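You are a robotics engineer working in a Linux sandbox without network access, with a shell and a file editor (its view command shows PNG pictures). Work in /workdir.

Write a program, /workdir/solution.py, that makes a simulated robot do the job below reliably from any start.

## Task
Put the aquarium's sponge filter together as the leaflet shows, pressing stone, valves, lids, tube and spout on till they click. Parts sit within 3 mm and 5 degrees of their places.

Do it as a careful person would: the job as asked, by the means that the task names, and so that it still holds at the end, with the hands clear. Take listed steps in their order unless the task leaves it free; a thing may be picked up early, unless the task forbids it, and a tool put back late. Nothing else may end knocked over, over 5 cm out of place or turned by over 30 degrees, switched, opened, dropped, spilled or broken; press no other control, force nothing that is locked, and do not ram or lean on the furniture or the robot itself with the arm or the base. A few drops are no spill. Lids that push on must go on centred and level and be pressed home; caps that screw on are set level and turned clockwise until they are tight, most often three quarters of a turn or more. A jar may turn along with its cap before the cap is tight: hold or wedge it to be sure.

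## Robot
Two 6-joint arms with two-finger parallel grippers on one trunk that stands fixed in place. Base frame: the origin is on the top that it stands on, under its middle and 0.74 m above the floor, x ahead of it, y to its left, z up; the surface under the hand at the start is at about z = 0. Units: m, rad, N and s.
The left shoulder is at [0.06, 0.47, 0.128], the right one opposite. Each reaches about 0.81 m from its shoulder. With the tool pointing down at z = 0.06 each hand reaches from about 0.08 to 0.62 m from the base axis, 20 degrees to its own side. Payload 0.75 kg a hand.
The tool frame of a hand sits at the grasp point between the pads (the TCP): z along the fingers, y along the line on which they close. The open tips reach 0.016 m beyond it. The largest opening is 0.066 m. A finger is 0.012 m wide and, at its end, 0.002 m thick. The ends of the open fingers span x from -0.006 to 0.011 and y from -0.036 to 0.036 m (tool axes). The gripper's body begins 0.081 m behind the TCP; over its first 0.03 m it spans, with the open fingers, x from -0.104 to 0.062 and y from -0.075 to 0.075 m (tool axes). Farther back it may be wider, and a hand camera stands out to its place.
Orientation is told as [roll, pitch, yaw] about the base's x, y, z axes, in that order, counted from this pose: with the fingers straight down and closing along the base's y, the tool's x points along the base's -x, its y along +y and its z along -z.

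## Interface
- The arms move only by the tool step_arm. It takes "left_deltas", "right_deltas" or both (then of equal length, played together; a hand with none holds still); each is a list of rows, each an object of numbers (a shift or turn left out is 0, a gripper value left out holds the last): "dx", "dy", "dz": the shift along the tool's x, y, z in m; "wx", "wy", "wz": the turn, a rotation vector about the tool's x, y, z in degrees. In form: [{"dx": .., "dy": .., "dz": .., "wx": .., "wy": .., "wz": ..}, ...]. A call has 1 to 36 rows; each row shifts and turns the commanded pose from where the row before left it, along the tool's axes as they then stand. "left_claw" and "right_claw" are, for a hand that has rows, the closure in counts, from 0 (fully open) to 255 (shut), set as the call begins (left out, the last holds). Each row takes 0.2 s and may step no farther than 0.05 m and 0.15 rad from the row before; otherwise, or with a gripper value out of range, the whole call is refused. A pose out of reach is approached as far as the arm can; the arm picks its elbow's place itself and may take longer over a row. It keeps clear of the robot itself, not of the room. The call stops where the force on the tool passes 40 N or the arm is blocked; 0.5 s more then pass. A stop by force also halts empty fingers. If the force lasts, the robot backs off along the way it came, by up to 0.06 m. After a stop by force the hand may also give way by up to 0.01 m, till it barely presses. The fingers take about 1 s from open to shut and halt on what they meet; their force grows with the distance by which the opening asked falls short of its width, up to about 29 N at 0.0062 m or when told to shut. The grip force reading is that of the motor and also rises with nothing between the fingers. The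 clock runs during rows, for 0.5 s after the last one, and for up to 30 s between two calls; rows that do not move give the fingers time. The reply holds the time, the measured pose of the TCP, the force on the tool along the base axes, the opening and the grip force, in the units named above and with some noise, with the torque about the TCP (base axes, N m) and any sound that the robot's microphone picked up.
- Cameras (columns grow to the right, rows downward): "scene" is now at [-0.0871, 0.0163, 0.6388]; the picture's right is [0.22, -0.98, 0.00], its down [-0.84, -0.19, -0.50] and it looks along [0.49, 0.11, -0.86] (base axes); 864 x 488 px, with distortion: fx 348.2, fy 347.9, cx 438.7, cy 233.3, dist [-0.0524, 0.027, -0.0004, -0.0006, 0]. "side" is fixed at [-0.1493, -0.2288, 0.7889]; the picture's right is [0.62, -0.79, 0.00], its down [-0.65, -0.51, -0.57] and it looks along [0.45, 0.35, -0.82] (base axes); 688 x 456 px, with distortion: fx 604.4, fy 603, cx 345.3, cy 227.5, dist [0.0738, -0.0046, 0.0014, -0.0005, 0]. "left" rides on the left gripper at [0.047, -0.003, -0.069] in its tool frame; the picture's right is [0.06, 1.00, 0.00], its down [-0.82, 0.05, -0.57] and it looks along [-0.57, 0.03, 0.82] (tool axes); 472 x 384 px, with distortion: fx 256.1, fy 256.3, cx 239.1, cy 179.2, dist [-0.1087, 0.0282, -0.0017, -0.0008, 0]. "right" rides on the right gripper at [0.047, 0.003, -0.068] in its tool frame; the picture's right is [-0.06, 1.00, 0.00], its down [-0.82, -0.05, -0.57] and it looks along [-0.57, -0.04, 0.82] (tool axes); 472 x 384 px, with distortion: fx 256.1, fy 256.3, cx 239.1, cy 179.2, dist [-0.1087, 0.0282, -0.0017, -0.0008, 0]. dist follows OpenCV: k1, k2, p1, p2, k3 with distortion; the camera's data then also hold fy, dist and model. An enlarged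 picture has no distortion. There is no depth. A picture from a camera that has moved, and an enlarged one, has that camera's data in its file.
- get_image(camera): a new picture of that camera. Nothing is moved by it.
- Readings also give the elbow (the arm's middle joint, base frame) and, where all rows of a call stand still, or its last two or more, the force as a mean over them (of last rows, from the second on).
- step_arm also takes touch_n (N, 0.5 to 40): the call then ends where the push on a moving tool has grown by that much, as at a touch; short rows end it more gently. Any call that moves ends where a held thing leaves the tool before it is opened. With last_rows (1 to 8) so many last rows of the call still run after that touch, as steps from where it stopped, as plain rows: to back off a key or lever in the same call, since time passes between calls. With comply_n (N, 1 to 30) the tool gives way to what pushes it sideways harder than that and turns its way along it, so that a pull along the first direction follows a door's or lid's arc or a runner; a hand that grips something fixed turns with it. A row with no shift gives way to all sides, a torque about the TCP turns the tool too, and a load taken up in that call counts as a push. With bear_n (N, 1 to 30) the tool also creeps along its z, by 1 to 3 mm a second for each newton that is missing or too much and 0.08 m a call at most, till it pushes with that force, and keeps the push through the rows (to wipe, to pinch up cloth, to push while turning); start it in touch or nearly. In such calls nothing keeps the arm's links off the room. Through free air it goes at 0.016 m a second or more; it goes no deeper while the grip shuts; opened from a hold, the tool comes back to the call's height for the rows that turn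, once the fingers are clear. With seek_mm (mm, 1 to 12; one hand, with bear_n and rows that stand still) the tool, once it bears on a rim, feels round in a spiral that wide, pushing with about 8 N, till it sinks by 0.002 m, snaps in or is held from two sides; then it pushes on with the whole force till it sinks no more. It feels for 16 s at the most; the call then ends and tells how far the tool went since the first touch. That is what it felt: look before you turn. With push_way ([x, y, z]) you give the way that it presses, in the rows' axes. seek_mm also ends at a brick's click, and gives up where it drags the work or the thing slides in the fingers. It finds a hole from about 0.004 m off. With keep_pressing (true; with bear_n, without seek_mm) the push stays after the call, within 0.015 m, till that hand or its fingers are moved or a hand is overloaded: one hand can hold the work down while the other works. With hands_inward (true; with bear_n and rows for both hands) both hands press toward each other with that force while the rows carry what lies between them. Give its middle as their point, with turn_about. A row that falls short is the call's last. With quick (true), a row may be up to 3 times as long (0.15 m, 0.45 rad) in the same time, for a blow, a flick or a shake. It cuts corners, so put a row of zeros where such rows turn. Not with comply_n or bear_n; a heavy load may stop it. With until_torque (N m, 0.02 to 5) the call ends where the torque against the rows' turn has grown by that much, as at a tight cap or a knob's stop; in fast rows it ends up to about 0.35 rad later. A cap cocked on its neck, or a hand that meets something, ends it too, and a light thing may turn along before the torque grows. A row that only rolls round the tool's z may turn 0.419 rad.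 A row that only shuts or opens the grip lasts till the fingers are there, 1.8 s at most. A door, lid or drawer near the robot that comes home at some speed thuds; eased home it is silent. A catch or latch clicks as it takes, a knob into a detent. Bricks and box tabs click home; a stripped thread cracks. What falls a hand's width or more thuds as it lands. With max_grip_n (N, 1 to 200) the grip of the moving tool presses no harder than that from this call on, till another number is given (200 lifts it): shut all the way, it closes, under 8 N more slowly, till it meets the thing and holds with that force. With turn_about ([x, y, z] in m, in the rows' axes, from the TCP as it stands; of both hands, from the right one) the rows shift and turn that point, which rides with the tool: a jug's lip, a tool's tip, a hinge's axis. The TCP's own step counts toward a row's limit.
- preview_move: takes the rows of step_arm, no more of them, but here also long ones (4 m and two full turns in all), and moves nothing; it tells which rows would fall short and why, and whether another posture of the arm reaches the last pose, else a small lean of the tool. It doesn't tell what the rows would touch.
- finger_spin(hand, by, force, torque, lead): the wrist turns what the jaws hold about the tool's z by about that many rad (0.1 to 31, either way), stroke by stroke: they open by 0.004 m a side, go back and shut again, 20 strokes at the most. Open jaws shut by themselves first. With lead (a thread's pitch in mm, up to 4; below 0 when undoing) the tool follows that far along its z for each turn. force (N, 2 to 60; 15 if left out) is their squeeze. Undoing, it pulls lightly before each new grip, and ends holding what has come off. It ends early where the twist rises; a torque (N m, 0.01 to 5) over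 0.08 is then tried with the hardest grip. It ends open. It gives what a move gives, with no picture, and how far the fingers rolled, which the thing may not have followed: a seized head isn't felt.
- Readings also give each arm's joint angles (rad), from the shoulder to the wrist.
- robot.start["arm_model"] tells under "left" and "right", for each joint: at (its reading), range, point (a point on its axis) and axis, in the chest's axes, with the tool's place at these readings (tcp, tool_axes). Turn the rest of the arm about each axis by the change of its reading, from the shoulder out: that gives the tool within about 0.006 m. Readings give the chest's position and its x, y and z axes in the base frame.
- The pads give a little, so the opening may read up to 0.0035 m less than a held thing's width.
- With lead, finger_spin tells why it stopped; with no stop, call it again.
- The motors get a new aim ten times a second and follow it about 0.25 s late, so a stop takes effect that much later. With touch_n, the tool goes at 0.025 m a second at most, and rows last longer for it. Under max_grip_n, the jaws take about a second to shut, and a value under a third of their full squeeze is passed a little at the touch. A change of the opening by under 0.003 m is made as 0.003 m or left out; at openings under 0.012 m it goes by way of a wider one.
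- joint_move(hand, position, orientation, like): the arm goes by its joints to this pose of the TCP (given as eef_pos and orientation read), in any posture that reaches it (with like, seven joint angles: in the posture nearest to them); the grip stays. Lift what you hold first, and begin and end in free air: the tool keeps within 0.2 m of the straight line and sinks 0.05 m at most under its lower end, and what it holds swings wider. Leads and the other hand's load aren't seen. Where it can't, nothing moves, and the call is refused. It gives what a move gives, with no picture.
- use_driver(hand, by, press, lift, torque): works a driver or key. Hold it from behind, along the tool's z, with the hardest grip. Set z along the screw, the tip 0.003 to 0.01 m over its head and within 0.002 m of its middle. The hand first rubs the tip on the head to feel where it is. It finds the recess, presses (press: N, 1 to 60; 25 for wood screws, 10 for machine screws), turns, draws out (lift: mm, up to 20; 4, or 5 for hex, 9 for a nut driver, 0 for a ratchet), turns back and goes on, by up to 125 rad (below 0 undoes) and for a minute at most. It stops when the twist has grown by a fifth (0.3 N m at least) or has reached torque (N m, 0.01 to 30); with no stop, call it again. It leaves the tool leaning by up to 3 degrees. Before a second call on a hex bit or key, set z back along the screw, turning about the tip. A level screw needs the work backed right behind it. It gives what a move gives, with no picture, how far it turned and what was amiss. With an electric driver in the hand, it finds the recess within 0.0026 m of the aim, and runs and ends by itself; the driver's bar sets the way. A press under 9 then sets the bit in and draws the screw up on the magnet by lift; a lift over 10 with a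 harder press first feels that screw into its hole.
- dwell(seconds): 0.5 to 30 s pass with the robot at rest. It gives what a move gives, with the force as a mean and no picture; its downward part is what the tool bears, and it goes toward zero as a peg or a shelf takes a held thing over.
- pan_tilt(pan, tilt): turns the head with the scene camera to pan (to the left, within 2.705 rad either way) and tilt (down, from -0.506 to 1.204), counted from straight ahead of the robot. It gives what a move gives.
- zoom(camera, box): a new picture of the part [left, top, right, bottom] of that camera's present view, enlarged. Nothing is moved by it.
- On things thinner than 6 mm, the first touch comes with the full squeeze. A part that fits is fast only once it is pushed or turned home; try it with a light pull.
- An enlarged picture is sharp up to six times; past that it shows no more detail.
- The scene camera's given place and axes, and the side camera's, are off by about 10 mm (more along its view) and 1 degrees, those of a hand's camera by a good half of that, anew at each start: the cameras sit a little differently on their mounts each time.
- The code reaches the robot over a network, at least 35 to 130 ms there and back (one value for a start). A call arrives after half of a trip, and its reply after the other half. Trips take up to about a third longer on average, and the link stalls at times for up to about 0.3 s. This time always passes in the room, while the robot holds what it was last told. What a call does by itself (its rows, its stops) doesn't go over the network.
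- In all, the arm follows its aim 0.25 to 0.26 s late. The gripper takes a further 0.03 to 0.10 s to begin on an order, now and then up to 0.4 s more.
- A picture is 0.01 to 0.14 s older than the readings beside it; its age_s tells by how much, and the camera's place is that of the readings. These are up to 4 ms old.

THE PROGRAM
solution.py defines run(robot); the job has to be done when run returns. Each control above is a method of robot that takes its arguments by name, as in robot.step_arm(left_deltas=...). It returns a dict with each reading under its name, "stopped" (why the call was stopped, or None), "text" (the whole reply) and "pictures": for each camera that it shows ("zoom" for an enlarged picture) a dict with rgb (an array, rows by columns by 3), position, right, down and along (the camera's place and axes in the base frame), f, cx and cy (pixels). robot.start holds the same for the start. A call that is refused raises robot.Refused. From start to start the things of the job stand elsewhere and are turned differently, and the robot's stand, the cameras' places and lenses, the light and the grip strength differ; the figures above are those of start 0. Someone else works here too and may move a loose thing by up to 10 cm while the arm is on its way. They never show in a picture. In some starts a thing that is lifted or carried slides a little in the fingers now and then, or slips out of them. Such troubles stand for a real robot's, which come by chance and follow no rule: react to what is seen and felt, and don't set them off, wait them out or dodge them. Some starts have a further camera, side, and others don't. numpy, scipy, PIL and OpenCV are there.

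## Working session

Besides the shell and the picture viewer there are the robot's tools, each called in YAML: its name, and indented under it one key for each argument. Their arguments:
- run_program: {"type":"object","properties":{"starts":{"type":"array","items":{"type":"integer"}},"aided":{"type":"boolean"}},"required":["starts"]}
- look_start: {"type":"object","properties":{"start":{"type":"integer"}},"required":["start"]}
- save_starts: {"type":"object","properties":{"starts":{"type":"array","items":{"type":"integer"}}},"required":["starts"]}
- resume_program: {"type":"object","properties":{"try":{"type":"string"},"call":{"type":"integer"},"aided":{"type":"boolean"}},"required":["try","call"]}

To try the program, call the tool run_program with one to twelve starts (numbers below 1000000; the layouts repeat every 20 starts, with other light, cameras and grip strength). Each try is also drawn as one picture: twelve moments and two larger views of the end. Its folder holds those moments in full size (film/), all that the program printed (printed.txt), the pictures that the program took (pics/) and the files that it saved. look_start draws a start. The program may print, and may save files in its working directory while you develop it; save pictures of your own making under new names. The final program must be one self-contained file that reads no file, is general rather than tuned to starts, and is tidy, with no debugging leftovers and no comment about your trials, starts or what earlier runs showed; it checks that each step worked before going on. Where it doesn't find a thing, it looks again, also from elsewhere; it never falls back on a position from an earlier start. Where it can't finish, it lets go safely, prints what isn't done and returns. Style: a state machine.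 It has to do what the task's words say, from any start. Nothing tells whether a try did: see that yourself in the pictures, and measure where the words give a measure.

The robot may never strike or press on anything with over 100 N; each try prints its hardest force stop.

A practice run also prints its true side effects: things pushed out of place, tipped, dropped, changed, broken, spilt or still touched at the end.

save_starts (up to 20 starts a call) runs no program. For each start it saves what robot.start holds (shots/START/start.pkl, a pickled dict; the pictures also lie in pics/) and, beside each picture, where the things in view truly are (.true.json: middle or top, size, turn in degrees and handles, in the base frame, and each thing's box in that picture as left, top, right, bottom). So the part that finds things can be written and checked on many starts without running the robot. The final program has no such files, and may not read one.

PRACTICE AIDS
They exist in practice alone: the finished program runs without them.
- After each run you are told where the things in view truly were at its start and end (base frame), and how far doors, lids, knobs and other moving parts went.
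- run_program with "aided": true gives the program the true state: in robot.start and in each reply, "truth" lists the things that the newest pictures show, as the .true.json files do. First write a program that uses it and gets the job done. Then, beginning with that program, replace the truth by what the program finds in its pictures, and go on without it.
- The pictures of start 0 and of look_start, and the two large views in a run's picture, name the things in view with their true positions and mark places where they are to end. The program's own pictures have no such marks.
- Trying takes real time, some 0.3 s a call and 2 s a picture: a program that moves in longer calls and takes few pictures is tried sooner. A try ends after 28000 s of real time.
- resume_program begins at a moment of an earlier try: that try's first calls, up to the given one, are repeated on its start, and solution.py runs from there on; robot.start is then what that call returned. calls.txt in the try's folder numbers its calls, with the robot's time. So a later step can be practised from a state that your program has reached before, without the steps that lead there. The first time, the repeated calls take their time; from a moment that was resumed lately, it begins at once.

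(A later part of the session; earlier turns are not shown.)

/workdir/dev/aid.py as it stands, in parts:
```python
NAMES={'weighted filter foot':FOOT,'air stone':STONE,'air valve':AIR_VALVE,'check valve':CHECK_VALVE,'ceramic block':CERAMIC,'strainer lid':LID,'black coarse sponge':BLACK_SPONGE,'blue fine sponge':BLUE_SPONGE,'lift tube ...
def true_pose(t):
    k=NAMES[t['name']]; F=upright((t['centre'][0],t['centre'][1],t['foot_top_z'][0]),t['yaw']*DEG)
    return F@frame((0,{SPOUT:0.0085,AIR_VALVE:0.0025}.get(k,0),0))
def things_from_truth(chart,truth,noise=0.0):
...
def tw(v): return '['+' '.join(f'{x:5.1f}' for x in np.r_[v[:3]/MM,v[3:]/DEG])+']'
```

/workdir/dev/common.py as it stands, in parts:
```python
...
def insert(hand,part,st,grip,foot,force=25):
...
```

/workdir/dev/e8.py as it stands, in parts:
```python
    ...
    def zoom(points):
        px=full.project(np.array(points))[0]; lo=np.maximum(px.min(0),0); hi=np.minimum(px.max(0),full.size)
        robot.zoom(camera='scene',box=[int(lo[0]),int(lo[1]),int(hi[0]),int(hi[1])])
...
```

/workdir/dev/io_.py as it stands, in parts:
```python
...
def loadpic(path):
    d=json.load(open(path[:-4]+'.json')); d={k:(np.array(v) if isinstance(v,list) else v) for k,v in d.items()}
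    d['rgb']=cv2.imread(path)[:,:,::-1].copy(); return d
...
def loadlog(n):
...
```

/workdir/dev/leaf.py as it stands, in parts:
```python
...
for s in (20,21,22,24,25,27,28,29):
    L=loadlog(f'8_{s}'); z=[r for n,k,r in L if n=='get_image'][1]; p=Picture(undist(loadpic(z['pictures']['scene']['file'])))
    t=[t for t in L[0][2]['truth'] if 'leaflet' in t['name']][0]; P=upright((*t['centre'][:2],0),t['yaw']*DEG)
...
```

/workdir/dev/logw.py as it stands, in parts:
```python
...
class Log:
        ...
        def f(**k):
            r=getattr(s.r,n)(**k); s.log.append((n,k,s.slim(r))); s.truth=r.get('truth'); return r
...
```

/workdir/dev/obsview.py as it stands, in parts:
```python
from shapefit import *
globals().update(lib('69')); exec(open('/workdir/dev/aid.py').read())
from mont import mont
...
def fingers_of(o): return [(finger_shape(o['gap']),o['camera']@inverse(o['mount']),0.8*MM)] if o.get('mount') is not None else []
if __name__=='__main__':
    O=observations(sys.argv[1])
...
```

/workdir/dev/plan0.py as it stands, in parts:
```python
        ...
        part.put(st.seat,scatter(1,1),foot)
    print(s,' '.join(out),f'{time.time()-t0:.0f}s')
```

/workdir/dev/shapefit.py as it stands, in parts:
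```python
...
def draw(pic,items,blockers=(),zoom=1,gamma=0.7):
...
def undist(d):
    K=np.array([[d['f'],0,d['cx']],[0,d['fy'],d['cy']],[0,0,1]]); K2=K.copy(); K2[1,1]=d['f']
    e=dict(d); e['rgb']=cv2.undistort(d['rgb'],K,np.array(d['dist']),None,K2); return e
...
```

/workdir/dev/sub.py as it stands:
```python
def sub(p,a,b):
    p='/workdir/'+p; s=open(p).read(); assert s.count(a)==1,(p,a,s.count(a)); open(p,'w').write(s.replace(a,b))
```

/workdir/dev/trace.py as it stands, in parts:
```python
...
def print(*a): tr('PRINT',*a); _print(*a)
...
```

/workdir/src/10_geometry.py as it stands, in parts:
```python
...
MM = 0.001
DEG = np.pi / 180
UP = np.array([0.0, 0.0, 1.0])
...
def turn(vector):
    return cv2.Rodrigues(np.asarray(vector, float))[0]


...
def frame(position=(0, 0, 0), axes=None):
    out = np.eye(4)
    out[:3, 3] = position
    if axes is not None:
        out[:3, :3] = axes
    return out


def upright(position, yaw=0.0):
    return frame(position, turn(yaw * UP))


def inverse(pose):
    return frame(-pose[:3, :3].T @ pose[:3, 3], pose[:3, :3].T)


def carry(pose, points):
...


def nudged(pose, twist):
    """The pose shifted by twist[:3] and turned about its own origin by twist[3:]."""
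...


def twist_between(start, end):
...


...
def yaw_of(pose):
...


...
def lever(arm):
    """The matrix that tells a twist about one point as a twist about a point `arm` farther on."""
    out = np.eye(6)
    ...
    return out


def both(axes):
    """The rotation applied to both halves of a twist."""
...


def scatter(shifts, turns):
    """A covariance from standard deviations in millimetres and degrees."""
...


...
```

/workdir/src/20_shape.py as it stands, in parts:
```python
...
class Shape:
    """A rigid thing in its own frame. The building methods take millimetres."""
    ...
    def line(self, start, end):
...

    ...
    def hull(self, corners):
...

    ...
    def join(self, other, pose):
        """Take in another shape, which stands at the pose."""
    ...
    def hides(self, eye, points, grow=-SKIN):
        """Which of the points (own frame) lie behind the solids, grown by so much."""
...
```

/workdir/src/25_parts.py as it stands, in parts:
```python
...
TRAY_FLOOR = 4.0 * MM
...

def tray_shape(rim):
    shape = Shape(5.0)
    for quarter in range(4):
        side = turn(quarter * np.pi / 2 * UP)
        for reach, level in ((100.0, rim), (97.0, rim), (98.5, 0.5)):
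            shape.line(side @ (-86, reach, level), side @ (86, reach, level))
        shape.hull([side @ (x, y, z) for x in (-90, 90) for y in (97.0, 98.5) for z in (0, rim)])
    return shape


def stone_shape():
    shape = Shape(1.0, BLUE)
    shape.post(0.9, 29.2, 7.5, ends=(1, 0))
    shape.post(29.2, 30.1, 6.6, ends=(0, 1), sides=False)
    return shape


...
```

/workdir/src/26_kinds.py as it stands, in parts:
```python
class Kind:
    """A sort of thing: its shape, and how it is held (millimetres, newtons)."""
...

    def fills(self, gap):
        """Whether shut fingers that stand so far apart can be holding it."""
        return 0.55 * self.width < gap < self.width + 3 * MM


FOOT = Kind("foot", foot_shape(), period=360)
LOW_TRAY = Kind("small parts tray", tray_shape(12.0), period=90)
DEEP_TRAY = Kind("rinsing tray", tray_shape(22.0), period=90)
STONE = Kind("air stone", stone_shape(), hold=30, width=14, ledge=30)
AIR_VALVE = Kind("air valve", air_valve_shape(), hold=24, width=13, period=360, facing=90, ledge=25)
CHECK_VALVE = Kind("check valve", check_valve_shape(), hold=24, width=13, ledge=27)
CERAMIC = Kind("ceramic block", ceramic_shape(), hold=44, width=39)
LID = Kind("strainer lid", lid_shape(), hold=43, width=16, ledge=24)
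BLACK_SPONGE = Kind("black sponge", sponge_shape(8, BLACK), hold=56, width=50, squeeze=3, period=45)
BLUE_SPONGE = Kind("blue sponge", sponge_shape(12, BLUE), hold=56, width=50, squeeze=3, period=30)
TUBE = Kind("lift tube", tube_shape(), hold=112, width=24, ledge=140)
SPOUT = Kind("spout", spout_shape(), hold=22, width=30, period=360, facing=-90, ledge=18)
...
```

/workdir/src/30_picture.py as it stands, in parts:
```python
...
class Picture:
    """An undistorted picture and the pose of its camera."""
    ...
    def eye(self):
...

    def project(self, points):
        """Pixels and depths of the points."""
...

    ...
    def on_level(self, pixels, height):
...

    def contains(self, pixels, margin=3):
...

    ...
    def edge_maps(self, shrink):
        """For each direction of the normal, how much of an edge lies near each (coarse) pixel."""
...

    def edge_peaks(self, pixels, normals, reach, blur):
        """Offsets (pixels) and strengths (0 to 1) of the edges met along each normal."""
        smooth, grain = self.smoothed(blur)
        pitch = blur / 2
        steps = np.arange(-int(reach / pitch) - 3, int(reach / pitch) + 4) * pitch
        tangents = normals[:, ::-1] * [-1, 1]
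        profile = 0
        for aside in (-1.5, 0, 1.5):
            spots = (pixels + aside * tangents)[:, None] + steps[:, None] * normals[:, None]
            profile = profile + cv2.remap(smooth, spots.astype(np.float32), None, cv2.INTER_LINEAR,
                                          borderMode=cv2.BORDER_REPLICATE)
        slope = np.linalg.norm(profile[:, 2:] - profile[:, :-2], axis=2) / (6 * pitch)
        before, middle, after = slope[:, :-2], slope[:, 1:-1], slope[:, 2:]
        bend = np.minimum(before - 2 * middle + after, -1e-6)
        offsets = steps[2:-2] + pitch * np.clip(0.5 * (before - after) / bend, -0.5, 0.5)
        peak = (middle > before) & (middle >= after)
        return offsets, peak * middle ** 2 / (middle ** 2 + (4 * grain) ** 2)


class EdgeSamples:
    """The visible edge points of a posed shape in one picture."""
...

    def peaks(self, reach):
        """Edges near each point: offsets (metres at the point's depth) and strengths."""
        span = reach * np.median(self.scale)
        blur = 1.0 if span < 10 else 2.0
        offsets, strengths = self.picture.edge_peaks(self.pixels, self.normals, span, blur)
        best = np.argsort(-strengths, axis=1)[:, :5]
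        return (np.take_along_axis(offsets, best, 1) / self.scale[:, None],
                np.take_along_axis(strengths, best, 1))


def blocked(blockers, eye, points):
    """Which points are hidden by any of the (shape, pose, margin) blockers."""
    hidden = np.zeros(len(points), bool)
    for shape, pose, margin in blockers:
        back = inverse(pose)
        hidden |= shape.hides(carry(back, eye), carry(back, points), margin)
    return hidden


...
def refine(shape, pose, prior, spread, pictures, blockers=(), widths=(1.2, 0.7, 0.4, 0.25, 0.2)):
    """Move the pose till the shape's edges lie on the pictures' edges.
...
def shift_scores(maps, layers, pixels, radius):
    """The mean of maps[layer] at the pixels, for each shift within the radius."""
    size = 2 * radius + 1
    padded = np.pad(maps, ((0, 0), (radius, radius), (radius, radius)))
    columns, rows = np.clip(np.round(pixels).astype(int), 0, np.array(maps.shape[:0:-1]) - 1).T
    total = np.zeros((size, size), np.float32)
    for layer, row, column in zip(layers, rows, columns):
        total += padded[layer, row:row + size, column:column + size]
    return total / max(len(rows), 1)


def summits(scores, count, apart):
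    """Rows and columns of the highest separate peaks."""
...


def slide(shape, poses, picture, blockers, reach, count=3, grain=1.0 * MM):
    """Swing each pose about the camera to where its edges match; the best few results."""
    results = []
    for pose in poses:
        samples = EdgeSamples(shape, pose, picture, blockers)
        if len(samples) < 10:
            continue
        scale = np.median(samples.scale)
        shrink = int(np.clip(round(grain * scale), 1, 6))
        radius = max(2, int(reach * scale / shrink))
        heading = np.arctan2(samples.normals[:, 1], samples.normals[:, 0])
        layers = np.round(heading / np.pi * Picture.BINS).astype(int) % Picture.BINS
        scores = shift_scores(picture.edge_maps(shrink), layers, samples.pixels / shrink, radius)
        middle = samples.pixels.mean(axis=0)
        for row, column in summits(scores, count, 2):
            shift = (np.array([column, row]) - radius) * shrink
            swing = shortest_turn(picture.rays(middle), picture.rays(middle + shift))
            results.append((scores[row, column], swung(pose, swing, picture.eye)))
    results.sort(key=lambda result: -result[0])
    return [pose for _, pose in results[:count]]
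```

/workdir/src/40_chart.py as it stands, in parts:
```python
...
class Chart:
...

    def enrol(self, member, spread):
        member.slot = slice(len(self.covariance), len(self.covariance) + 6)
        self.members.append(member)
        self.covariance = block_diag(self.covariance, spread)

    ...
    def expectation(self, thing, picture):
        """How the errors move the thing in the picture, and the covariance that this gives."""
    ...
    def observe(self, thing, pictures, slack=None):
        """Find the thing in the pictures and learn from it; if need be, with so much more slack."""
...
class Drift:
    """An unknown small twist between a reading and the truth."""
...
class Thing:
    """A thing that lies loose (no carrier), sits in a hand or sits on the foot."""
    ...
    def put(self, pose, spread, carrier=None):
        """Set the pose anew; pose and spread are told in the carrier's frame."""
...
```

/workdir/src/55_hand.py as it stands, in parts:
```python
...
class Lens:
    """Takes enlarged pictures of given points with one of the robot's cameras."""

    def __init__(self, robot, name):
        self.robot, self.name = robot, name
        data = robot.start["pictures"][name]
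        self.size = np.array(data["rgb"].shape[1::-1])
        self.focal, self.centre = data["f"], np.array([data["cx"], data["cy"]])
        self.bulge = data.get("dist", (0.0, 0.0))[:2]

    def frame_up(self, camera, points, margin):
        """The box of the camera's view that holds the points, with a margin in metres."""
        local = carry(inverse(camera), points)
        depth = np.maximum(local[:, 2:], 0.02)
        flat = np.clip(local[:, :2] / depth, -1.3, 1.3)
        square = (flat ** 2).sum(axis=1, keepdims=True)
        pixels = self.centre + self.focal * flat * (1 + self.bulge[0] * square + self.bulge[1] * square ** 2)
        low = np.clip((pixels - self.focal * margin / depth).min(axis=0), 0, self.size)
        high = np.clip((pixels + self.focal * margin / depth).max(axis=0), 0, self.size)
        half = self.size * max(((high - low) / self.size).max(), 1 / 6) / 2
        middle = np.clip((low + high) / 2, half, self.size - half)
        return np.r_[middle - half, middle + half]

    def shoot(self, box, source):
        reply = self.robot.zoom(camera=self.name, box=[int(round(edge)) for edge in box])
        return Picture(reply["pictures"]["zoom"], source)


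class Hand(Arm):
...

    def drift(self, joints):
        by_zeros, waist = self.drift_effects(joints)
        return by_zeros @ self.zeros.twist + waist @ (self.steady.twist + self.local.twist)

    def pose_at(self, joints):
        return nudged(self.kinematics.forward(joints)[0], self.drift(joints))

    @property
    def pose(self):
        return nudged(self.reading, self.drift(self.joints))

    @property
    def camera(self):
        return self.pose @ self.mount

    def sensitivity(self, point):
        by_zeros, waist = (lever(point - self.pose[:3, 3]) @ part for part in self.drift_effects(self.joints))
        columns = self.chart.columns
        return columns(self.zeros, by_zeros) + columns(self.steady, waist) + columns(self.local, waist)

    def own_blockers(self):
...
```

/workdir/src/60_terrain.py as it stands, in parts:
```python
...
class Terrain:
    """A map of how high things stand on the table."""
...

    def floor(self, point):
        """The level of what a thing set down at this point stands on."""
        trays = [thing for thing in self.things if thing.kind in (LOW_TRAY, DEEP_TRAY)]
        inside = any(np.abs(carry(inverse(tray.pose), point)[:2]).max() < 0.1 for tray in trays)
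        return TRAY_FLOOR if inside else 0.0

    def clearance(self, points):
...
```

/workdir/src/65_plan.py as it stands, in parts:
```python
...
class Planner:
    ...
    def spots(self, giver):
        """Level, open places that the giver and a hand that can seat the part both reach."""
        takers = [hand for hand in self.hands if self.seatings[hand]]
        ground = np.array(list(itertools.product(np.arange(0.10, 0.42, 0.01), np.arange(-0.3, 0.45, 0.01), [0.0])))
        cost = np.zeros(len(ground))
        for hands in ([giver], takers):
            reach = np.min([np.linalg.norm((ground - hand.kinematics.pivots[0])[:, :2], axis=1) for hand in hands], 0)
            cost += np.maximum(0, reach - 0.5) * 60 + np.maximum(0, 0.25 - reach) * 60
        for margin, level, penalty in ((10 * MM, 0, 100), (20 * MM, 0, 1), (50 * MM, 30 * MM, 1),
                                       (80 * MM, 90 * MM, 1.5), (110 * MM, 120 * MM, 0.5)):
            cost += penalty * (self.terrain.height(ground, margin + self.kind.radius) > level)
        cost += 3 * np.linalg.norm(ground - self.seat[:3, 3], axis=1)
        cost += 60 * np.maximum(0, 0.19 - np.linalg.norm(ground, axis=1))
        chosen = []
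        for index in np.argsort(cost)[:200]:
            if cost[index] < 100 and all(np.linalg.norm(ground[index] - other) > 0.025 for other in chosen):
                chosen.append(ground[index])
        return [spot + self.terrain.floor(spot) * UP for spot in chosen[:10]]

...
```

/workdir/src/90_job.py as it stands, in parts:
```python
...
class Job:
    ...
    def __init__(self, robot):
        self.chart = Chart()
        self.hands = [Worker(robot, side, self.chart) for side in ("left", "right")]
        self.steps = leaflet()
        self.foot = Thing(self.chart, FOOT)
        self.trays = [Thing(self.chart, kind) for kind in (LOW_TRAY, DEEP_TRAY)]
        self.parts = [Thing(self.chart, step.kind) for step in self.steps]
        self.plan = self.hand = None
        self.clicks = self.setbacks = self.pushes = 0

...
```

View /tmp/m.png

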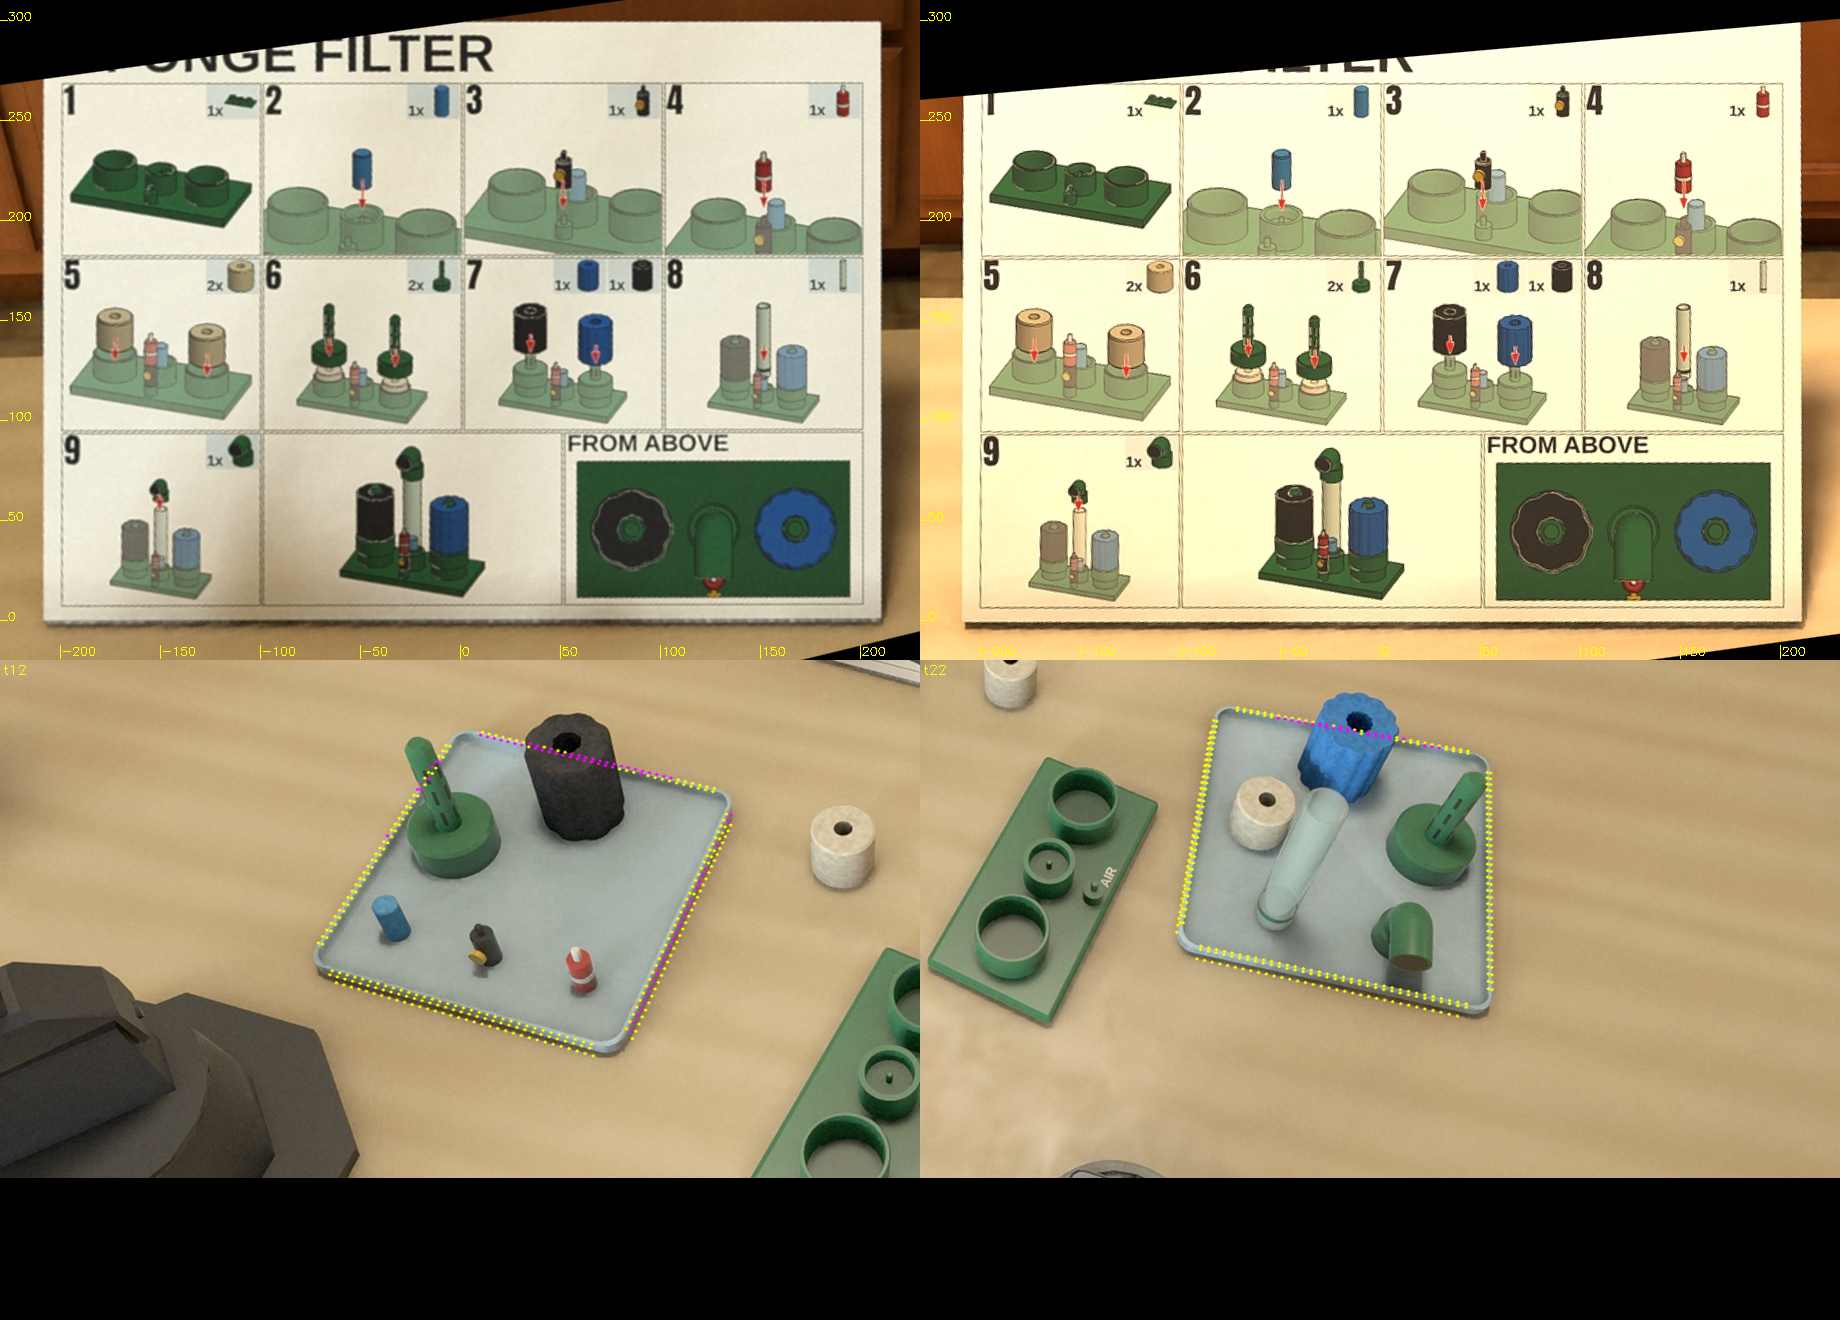

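```bash
cd /workdir; cat > /tmp/ed3.py <<'EOF'
import sys; sys.path.insert(0,'/workdir/dev')
from sub import sub
p='src/25_parts.py'
s=open('/workdir/'+p).read(); a=s.index('def tray_shape'); b=s.index('def stone_shape')
open('/workdir/'+p,'w').write(s[:a]+'''def tray_shape():
    shape = Shape(5.0)
    for quarter in range(4):
        side = turn(quarter * np.pi / 2 * UP)
        for reach, level in ((100.0, 12), (97.3, 12), (100.0, 0)):
            shape.line(side @ (-86, reach, level), side @ (86, reach, level))
        shape.hull([side @ (x, y, z) for x in (-97, 97) for y in (97.3, 100) for z in (0, 12)])
    return shape


def leaflet_shape():
    """The board leans back from its lower edge and faces -x."""
    def spot(left, up, behind=0):
        return turn((0, 30 * DEG, 0)) @ (behind, left, up)

    shape = Shape(10.0)
    for left, right, low, high in ((210, -210, 0, 300), (201, -201, 9, 269), (-58, -195, 13, 81)):
        corners = [spot(left, low), spot(right, low), spot(right, high), spot(left, high)]
        for start, end in zip(corners, corners[1:] + corners[:1]):
            shape.line(start, end)
    for low in range(0, 300, 25):
        shape.hull([spot(*corner) for corner in itertools.product((-210, 210), (low, low + 25), (0, 4))])
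    return shape


'''+s[b:])
sub('src/26_kinds.py','''LOW_TRAY = Kind("small parts tray", tray_shape(12.0), period=90)
DEEP_TRAY = Kind("rinsing tray", tray_shape(22.0), period=90)
''','''TRAY = Kind("tray", tray_shape(), period=90)
LEAFLET = Kind("leaflet", leaflet_shape(), period=360)
''')
p='src/30_picture.py'
sub(p,'''    def edge_peaks(self''','''    def paint_maps(self):
        """For each paint, how much each pixel looks like it."""
        if "paints" not in self._cache:
            rgb = cv2.GaussianBlur(self.rgb, (0, 0), 1.0).astype(np.float32)
            red, green, blue = np.moveaxis(rgb, 2, 0) / (rgb.sum(axis=2) + 15)
            light = rgb.max(axis=2) / np.percentile(rgb[::8, ::8].max(axis=2), 90)
            hues = np.clip([(green - np.maximum(red, blue) - 0.02) / 0.04,
                            (blue - red - 0.06) / 0.06, (red - green - 0.11) / 0.05], 0, 1)
            plain, dark = 1 - hues.max(axis=0), np.clip((0.42 - light) / 0.12, 0, 1)
            self._cache["paints"] = np.array([*hues, plain * dark, (1 - hues[1:].max(axis=0)) * (1 - dark)])
        return self._cache["paints"]

    def edge_peaks(self''')
sub(p,'''    def peaks(self, reach):''','''    @property
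    def layers(self):
        """Which of the picture's edge maps belongs to each point."""
        return np.round(np.arctan2(self.normals[:, 1], self.normals[:, 0]) / np.pi * Picture.BINS).astype(int) % Picture.BINS

    def peaks(self, reach):''')
sub(p,'''        heading = np.arctan2(samples.normals[:, 1], samples.normals[:, 0])
        layers = np.round(heading / np.pi * Picture.BINS).astype(int) % Picture.BINS
        scores = shift_scores(picture.edge_maps(shrink), layers, samples.pixels / shrink, radius)
''','''        scores = shift_scores(picture.edge_maps(shrink), samples.layers, samples.pixels / shrink, radius)
''')
sub(p,'''def blocked(blockers''','''def painted_pixels(shape, pose, picture, blockers=()):
    """The paints and pixels of the shape's visible specks."""
    world = carry(pose, shape.specks)
    pixels = picture.project(world)[0]
    keep = picture.contains(pixels) & ~shape.hides(carry(inverse(pose), picture.eye), shape.specks)
    keep[keep] = ~blocked(blockers, picture.eye, world[keep])
    return shape.paints[keep], pixels[keep]


def tint(shape, pose, picture, blockers=()):
    """The share of the shape's visible faces that has the right colour."""
    paints, pixels = painted_pixels(shape, pose, picture, blockers)
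    columns, rows = pixels.round().astype(int).T
    return picture.paint_maps()[paints, rows, columns].mean() if len(paints) else 1.0


def blocked(blockers''')
sub(p,'''    size = 2 * radius + 1
    padded = np.pad(maps, ((0, 0), (radius, radius), (radius, radius)))
    columns, rows = np.clip(np.round(pixels).astype(int), 0, np.array(maps.shape[:0:-1]) - 1).T
    total = np.zeros((size, size), np.float32)
    for layer, row, column in zip(layers, rows, columns):
        total += padded[layer, row:row + size, column:column + size]
    return total / max(len(rows), 1)
''','''    if not len(layers):
        return np.ones((2 * radius + 1,) * 2, np.float32)
    every = len(layers) // 200 + 1
    spots = np.round(pixels[::every]).astype(int)[:, :, None] + np.arange(-radius, radius + 1)
    columns, rows = (np.clip(spots[:, axis], 0, maps.shape[2 - axis] - 1) for axis in (0, 1))
    return maps[layers[::every, None, None], rows[:, :, None], columns[:, None, :]].mean(axis=0)
''')
p='src/55_hand.py'
sub(p,'''    def shoot(self, box, source):
        reply = self.robot.zoom(camera=self.name, box=[int(round(edge)) for edge in box])
        return Picture(reply["pictures"]["zoom"], source)
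''','''    def zoom(self, box):
        return self.robot.zoom(camera=self.name, box=[int(round(edge)) for edge in box])["pictures"]["zoom"]

    def shoot(self, box, source):
        return Picture(self.zoom(box), source)

    def panorama(self, count, source):
        """The whole view, pieced together from so many enlarged pictures a side."""
        span = self.size / count * 1.12
        corners = np.array(list(itertools.product(*np.linspace(0, self.size - span, count).T)))
        return Picture(stitch([self.zoom([*corner, *corner + span]) for corner in corners]), source)


def stitch(tiles):
    """One picture's data from those of several that were taken from the same pose."""
    focal = np.median([tile["f"] for tile in tiles])
    boxes = np.array([(np.array([(0, 0), tile["rgb"].shape[1::-1]]) - (tile["cx"], tile["cy"])) * focal / tile["f"]
                      for tile in tiles])
    low, high = boxes[:, 0].min(axis=0), boxes[:, 1].max(axis=0)
    size = (high - low).astype(int)
    rgb = np.full((size[1], size[0], 3), np.median(tiles[0]["rgb"], axis=(0, 1)), np.uint8)
    for tile, box in zip(tiles, boxes):
        placing = np.c_[np.eye(2) * focal / tile["f"], box[0] - low]
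        cv2.warpAffine(np.ascontiguousarray(tile["rgb"]), placing, size, rgb, borderMode=cv2.BORDER_TRANSPARENT)
    return dict(tiles[0], rgb=rgb, f=focal, cx=-low[0], cy=-low[1])


class Head:
    """The scene camera. Its true pose is the given one plus a drift in its own axes."""

    def __init__(self, robot, chart):
        self.robot, self.chart, self.lens = robot, chart, Lens(robot, "scene")
        self.drift = Drift(chart, scatter((9, 9, 14), 1.0))
        self.given = np.eye(4)

    @property
    def camera(self):
        return self.given @ nudged(np.eye(4), self.drift.twist)

    def sensitivity(self, point):
        return self.chart.columns(self.drift, lever(point - self.given[:3, 3]) @ both(self.given[:3, :3]))

    def own_blockers(self):
        return []

    def overlook(self, pan, tilt):
        self.robot.pan_tilt(pan=pan, tilt=tilt)
        picture = self.lens.panorama(3, self)
        self.given, picture.pose = picture.pose, picture.pose @ inverse(self.given) @ self.camera
        return picture
''')
sub('src/60_terrain.py','if thing.kind in (LOW_TRAY, DEEP_TRAY)]','if thing.kind is TRAY]')
sub('src/90_job.py','[Thing(self.chart, kind) for kind in (LOW_TRAY, DEEP_TRAY)]','[Thing(self.chart, TRAY) for _ in range(2)]')
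sub('dev/aid.py',"'rinsing tray':DEEP_TRAY,'small parts tray':LOW_TRAY}","'rinsing tray':TRAY,'small parts tray':TRAY,'filter leaflet':LEAFLET}")
sub('dev/aid.py',"    return F@frame((0,{SPOUT","    if k is LEAFLET: return F@upright((0,-0.0965,0),np.pi/2)\n    return F@frame((0,{SPOUT")
EOF
python3 /tmp/ed3.py
cat > src/62_finder.py <<'EOF'


# ---------------------------------------------------------------------------
# Finding things whose places are unknown
# ---------------------------------------------------------------------------

class Finder:
    """Searches a wide picture of the table, and enters what it finds in the chart."""

    PITCH = 70 * MM
    LOOSE = scatter((12, 12, 0.5), (0.3, 0.3, 8))

    def __init__(self, chart, picture):
        self.chart, self.picture = chart, picture

    def unexplained(self):
        """A mask of the pixels that no charted thing accounts for."""
        mask = np.ones(self.picture.size[::-1], np.uint8)
        for thing in self.chart.known:
            for lump in thing.kind.shape.lumps:
                pixels = self.picture.project(carry(thing.pose, lump))[0]
                cv2.fillConvexPoly(mask, cv2.convexHull(pixels.round().astype(np.int32)), 0)
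        return cv2.erode(mask, np.ones((3, 3), np.uint8))

    def spots(self, kind):
        """Places in view about which such a thing may stand."""
        ahead = (0.36, 0.65) if kind is LEAFLET else (0.03, 0.60)
        spots = np.array(list(itertools.product(np.arange(*ahead, self.PITCH), np.arange(-0.42, 0.65, self.PITCH), [0.0])))
        spots = spots[self.picture.contains(self.picture.project(spots + kind.middle[2] * UP)[0])]
        return spots + Terrain(self.chart.known).floor(spots)[:, None] * UP

    def guesses(self, kind, shape, stances, count):
        """The poses at which the shape's edges and paints best match what is still unexplained."""
        picture, spots = self.picture, self.spots(kind)
        if not len(spots):
            return []
        scale = picture.focal / np.median(picture.project(spots)[1])
        shrink = max(2, round(kind.grain * scale))
        free = self.unexplained()[::shrink, ::shrink]
        edges, paints = picture.edge_maps(shrink) * free, picture.paint_maps()[:, ::shrink, ::shrink] * free
        ground = np.bincount(shape.paints, minlength=1).argmax() if len(shape.paints) else PALE
        found = []
        for spot in spots:
            pixel, depth = picture.project(spot + kind.middle[2] * UP)
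            radius = int(0.62 * self.PITCH * picture.focal / depth / shrink) + 1
            near = shift_scores(paints, np.array([ground]), pixel[None] / shrink, radius)
            if near.sum() * (shrink / scale) ** 2 < 0.2 * kind.radius ** 2:
                continue
            for stance in stances:
                pose = frame(spot) @ stance
                samples, (layers, pixels) = EdgeSamples(shape, pose, picture), painted_pixels(shape, pose, picture)
                scores = shift_scores(edges, samples.layers, samples.pixels / shrink, radius) * (len(samples) > 15)
                scores *= shift_scores(paints, layers, pixels / shrink, radius)
                middle = carry(pose, kind.middle)
                for row, column in summits(scores, 2, 3):
                    moved = picture.project(middle)[0] + (np.array([column, row]) - radius) * shrink
                    found.append((scores[row, column], frame(picture.on_level(moved, middle[2]) - middle) @ pose))
        chosen = []
        for _, pose in sorted(found, key=lambda entry: -entry[0])[:40 * count]:
            if all(np.abs(carry(pose, kind.corners) - carry(other, kind.corners)).max() > 5 * kind.grain
                   for other in chosen):
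                chosen.append(pose)
        return chosen[:count]

    def find(self, thing):
        kind, shape, picture = thing.kind, thing.kind.shape, self.picture
        picture.pose = picture.source.camera
        terrain, fits = Terrain(self.chart.known), []
        for pose in self.guesses(kind, shape, kind.stances(), 8):
            thing.put(pose, self.LOOSE)
            spread, blockers = self.chart.expectation(thing, picture)[1], self.chart.blockers(thing, picture)
            widths = np.geomspace(max(kind.grain / MM, 1.5), 0.4, 6)
            fit = refine(shape, pose, pose, spread, [picture], blockers, widths)
            fit.tint = tint(shape, fit.pose, picture, blockers)
            fits.append(fit)
        thing.known = False
        self.fits = fits
        fits = [fit for fit in fits if fit.credible and fit.tint > 0.45]
        if not fits:
            return False
        best = max(fits, key=lambda fit: fit.merit + 0.3 * fit.tint)
        middle = carry(best.pose, kind.middle)
        level = terrain.floor(middle[None])[0]
        middle = picture.on_level(picture.project(middle)[0], level + kind.middle[2])
        thing.put(upright(middle, yaw_of(best.pose)) @ frame(-kind.middle), self.LOOSE)
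        thing.known = self.chart.observe(thing, [picture])
        return thing.known
EOF
cat > /tmp/ed4.py <<'EOF'
import sys; sys.path.insert(0,'/workdir/dev')
from sub import sub
sub('src/26_kinds.py','''
    def fills(self''','''        self.grain = max(self.extent / 22, 1.5 * MM)   # how coarsely it can be searched for

    def stances(self):
        """The poses in which it may stand at the origin."""
        if self is LEAFLET:
            return [upright((0, 0, 0), yaw) for yaw in np.arange(-30, 31, 5) * DEG]
        count = int(self.period * self.radius / (2.5 * self.grain)) + 1
        return [upright((0, 0, 0), index * self.period / count) for index in range(count)]

    def fills(self''')
sub('src/40_chart.py','''    def enrol(self''','''    @property
    def known(self):
        return [thing for thing in self.things if thing.known]

    def enrol(self''')
sub('src/60_terrain.py','''    def floor(self, point):
        """The level of what a thing set down at this point stands on."""
        trays = [thing for thing in self.things if thing.kind is TRAY]
        inside = any(np.abs(carry(inverse(tray.pose), point)[:2]).max() < 0.1 for tray in trays)
        return TRAY_FLOOR if inside else 0.0
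''','''    def floor(self, points):
        """The level of what things at these points stand on."""
        inside = np.zeros(len(points), bool)
        for tray in self.things:
            if tray.kind is TRAY:
                inside |= np.abs(carry(inverse(tray.pose), points)[:, :2]).max(axis=1) < 0.097
        return inside * TRAY_FLOOR
''')
sub('src/65_plan.py','''        chosen = []
        for index''','''        cost += 100 * (self.terrain.floor(ground) > 0)
        chosen = []
        for index''')
sub('src/65_plan.py','return [spot + self.terrain.floor(spot) * UP for spot in chosen[:10]]','return chosen[:10]')
EOF
python3 /tmp/ed4.py
cat > dev/surv.py <<'EOF'
from obsview import *
import time
class FakeHead(Head):
    def __init__(s,chart,given): s.chart=chart; s.drift=Drift(chart,scatter((9,9,14),1.0)); s.given=given
ORDER=[LEAFLET,FOOT,TRAY,TRAY,BLACK_SPONGE,BLUE_SPONGE,LID,LID,SPOUT,CERAMIC,CERAMIC,TUBE,AIR_VALVE,CHECK_VALVE,STONE]
def survey(data,truth,verbose=False):
    chart=Chart(); p=Picture(data); p.source=FakeHead(chart,p.pose); F=Finder(chart,p); out=[]
    for k in ORDER:
        th=Thing(chart,k); t0=time.time(); ok=F.find(th)
        fs=sorted(F.fits,key=lambda f:-f.merit-0.3*f.tint)
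        far=[f for f in fs if np.linalg.norm(f.pose[:3,3]-fs[0].pose[:3,3])>0.02]
        out.append((th,f'{time.time()-t0:.0f}s '+' '.join(f'{f.support:.2f}/{f.tint:.2f}/{f.count}' for f in fs[:2]+far[:1])))
    T=[(NAMES[t['name']],true_pose(t)) for t in truth if t['name'] in NAMES]
    foot=out[1][0]; D=[P for k,P in T if k is FOOT][0]@inverse(foot.pose)
    for th,s in out:
        e=min((twist_between(P,D@th.pose) for k,P in T if k is th.kind),key=lambda e:np.linalg.norm(e[:3]))
        if th.kind.period: e[5]=(e[5]+th.kind.period/2)%th.kind.period-th.kind.period/2
        else: e[5]=0
        bad=not th.known or np.linalg.norm(e[:3])>0.008 or (abs(e[5])>8*DEG and th.kind.period>1)
        if verbose or bad: print(f'  {th.kind.name:14s} {th.known} {tw(e)} {s}', 'BAD' if bad else '')
    return chart,p
if __name__=='__main__':
  for s in sys.argv[2:]:
    L=loadlog(f'8_{s}'); z=[r['pictures'] for n,k,r in L if n in('zoom','get_image')]
    tiles=[undist(loadpic(z[0]['scene']['file']))]+[loadpic(a['zoom']['file']) for a in (z[4],z[1],z[2],z[3])]
    t0=time.time(); chart,p=survey(stitch(tiles),L[0][2]['truth'],sys.argv[1]=='v'); print(s,p.size,round(time.time()-t0))
    p.pose=p.source.camera; cv2.imwrite(f'/tmp/s{s}.png',draw(p,[(t.kind.shape,t.pose) for t in chart.known]))
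EOF
cd dev; python3 surv.py v 20 28
```

```text
  leaflet        True [  5.9   2.5   0.3  -0.2  -0.1  -0.6] 8s 0.58/1.00/312 0.43/1.00/316 0.37/1.00/300 
  foot           True [  0.0   0.0   0.0  -0.0  -0.0   0.0] 9s 0.76/0.87/843 0.76/0.87/843 
  tray           True [ -2.9  -1.2   0.2  -0.3  -0.0  -0.9] 5s 0.70/1.00/340 0.70/1.00/340 0.60/1.00/340 
  tray           True [ -5.2  -0.4   4.0  -0.1  -0.1  -0.9] 4s 0.72/1.00/306 0.66/1.00/306 0.61/1.00/340 
  black sponge   True [  7.3   1.1  -3.8  -0.3  -0.1   1.6] 4s 0.48/0.97/184 0.48/0.96/184 0.31/0.61/182 BAD
  blue sponge    True [ -2.3  -1.1   0.7   0.0  -0.1  -0.5] 0s 0.63/0.96/248 0.37/0.73/246 0.31/0.90/245 
  strainer lid   True [  6.5   3.0  -3.9   0.0   0.0   0.0] 3s 0.84/0.96/232 0.83/0.95/232 0.83/0.95/232 BAD
  strainer lid   True [ -2.3  -0.9   0.2   0.0  -0.1   0.0] 0s 0.83/0.95/232 0.24/0.46/231 0.24/0.46/231 
  spout          True [ -2.8   0.0   0.1   0.0  -0.2   1.2] 6s 0.69/0.82/168 0.51/0.74/175 
  ceramic block  True [  1.3  -0.9   0.2  -0.0  -0.2   0.0] 1s 0.78/0.92/202 0.73/0.89/202 0.73/0.89/202 
  ceramic block  True [ -1.1  -1.4   0.1  -0.1  -0.1   0.0] 1s 0.73/0.89/202 0.33/0.99/202 0.33/0.99/202 
  lift tube      True [ -0.5  -0.9   0.0  -0.3  -0.5   0.0] 3s 0.67/0.99/239 0.48/0.87/150 0.48/0.87/150 
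  air valve      True [  5.8   3.2  -4.1   0.1  -0.1   0.8] 8s 0.73/0.70/241 0.66/0.60/218 0.28/0.84/262 
  check valve    True [  4.6   2.6  -4.1  -0.1  -0.1   0.0] 0s 0.75/0.70/254 0.27/0.26/254 0.27/0.26/254 
  air stone      True [  5.9   3.8  -4.1  -0.1  -0.1   0.0] 0s 0.84/0.86/123 0.49/0.94/58 0.49/0.94/58 BAD
20 [2394 1352] 54
  leaflet        True [  4.9  -1.2  -0.4  -0.1   0.1   0.3] 7s 0.56/1.00/303 0.46/1.00/305 0.35/1.00/221 
  foot           True [  0.0   0.0   0.0  -0.0   0.0   0.0] 6s 0.78/0.85/823 0.78/0.85/823 0.34/0.72/814 
  tray           True [  0.4   0.6  -0.2   0.3   0.1   0.3] 5s 0.76/1.00/306 0.76/1.00/306 0.73/1.00/340 
  tray           True [ -1.9   0.2   0.2  -0.0  -0.2   0.9] 3s 0.73/1.00/340 0.69/1.00/306 0.69/1.00/306 
  black sponge   True [ -2.3   1.6   0.3   0.2  -0.2  -0.5] 5s 0.55/1.00/184 0.53/1.00/184 0.36/0.88/184 
  blue sponge    True [  0.4   0.1   0.1   0.1   0.1   4.6] 1s 0.55/0.97/248 0.53/0.98/245 0.36/0.90/247 
  strainer lid   True [  0.9  -0.3  -0.3   0.0  -0.1   0.0] 2s 0.89/0.87/231 0.85/0.85/232 0.85/0.85/232 
  strainer lid   True [ -2.6   1.4   0.1   0.1  -0.0   0.0] 0s 0.85/0.85/232 0.44/0.77/232 0.27/0.47/230 
  spout          True [  0.9   0.1  -0.2   0.0  -0.2   2.0] 2s 0.76/0.75/159 0.48/0.81/167 
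  ceramic block  True [ -0.2   0.9   0.1   0.0  -0.0   0.0] 2s 0.65/0.91/202 0.61/0.91/202 0.61/0.91/202 
  ceramic block  True [  0.6   0.3  -0.2   0.0  -0.1   0.0] 2s 0.62/0.91/202 0.32/0.97/202 0.32/0.97/202 
  lift tube      True [  1.1   0.1  -0.2  -0.1  -0.2   0.0] 3s 0.77/0.99/242 0.37/0.92/239 0.37/0.92/239 
  air valve      True [ -1.3   1.0   0.1   0.1  -0.0   1.5] 7s 0.77/0.70/241 0.71/0.57/216 0.35/0.95/216 
  check valve    True [ -1.1   0.7   0.0  -0.0  -0.1   0.0] 1s 0.80/0.66/254 0.31/0.30/221 0.31/0.30/221 
  air stone      True [ -2.6   0.8   0.2   0.0  -0.1   0.0] 0s 0.85/0.77/123 0.79/0.68/49 0.79/0.68/49 
28 [2202 1244] 44
```

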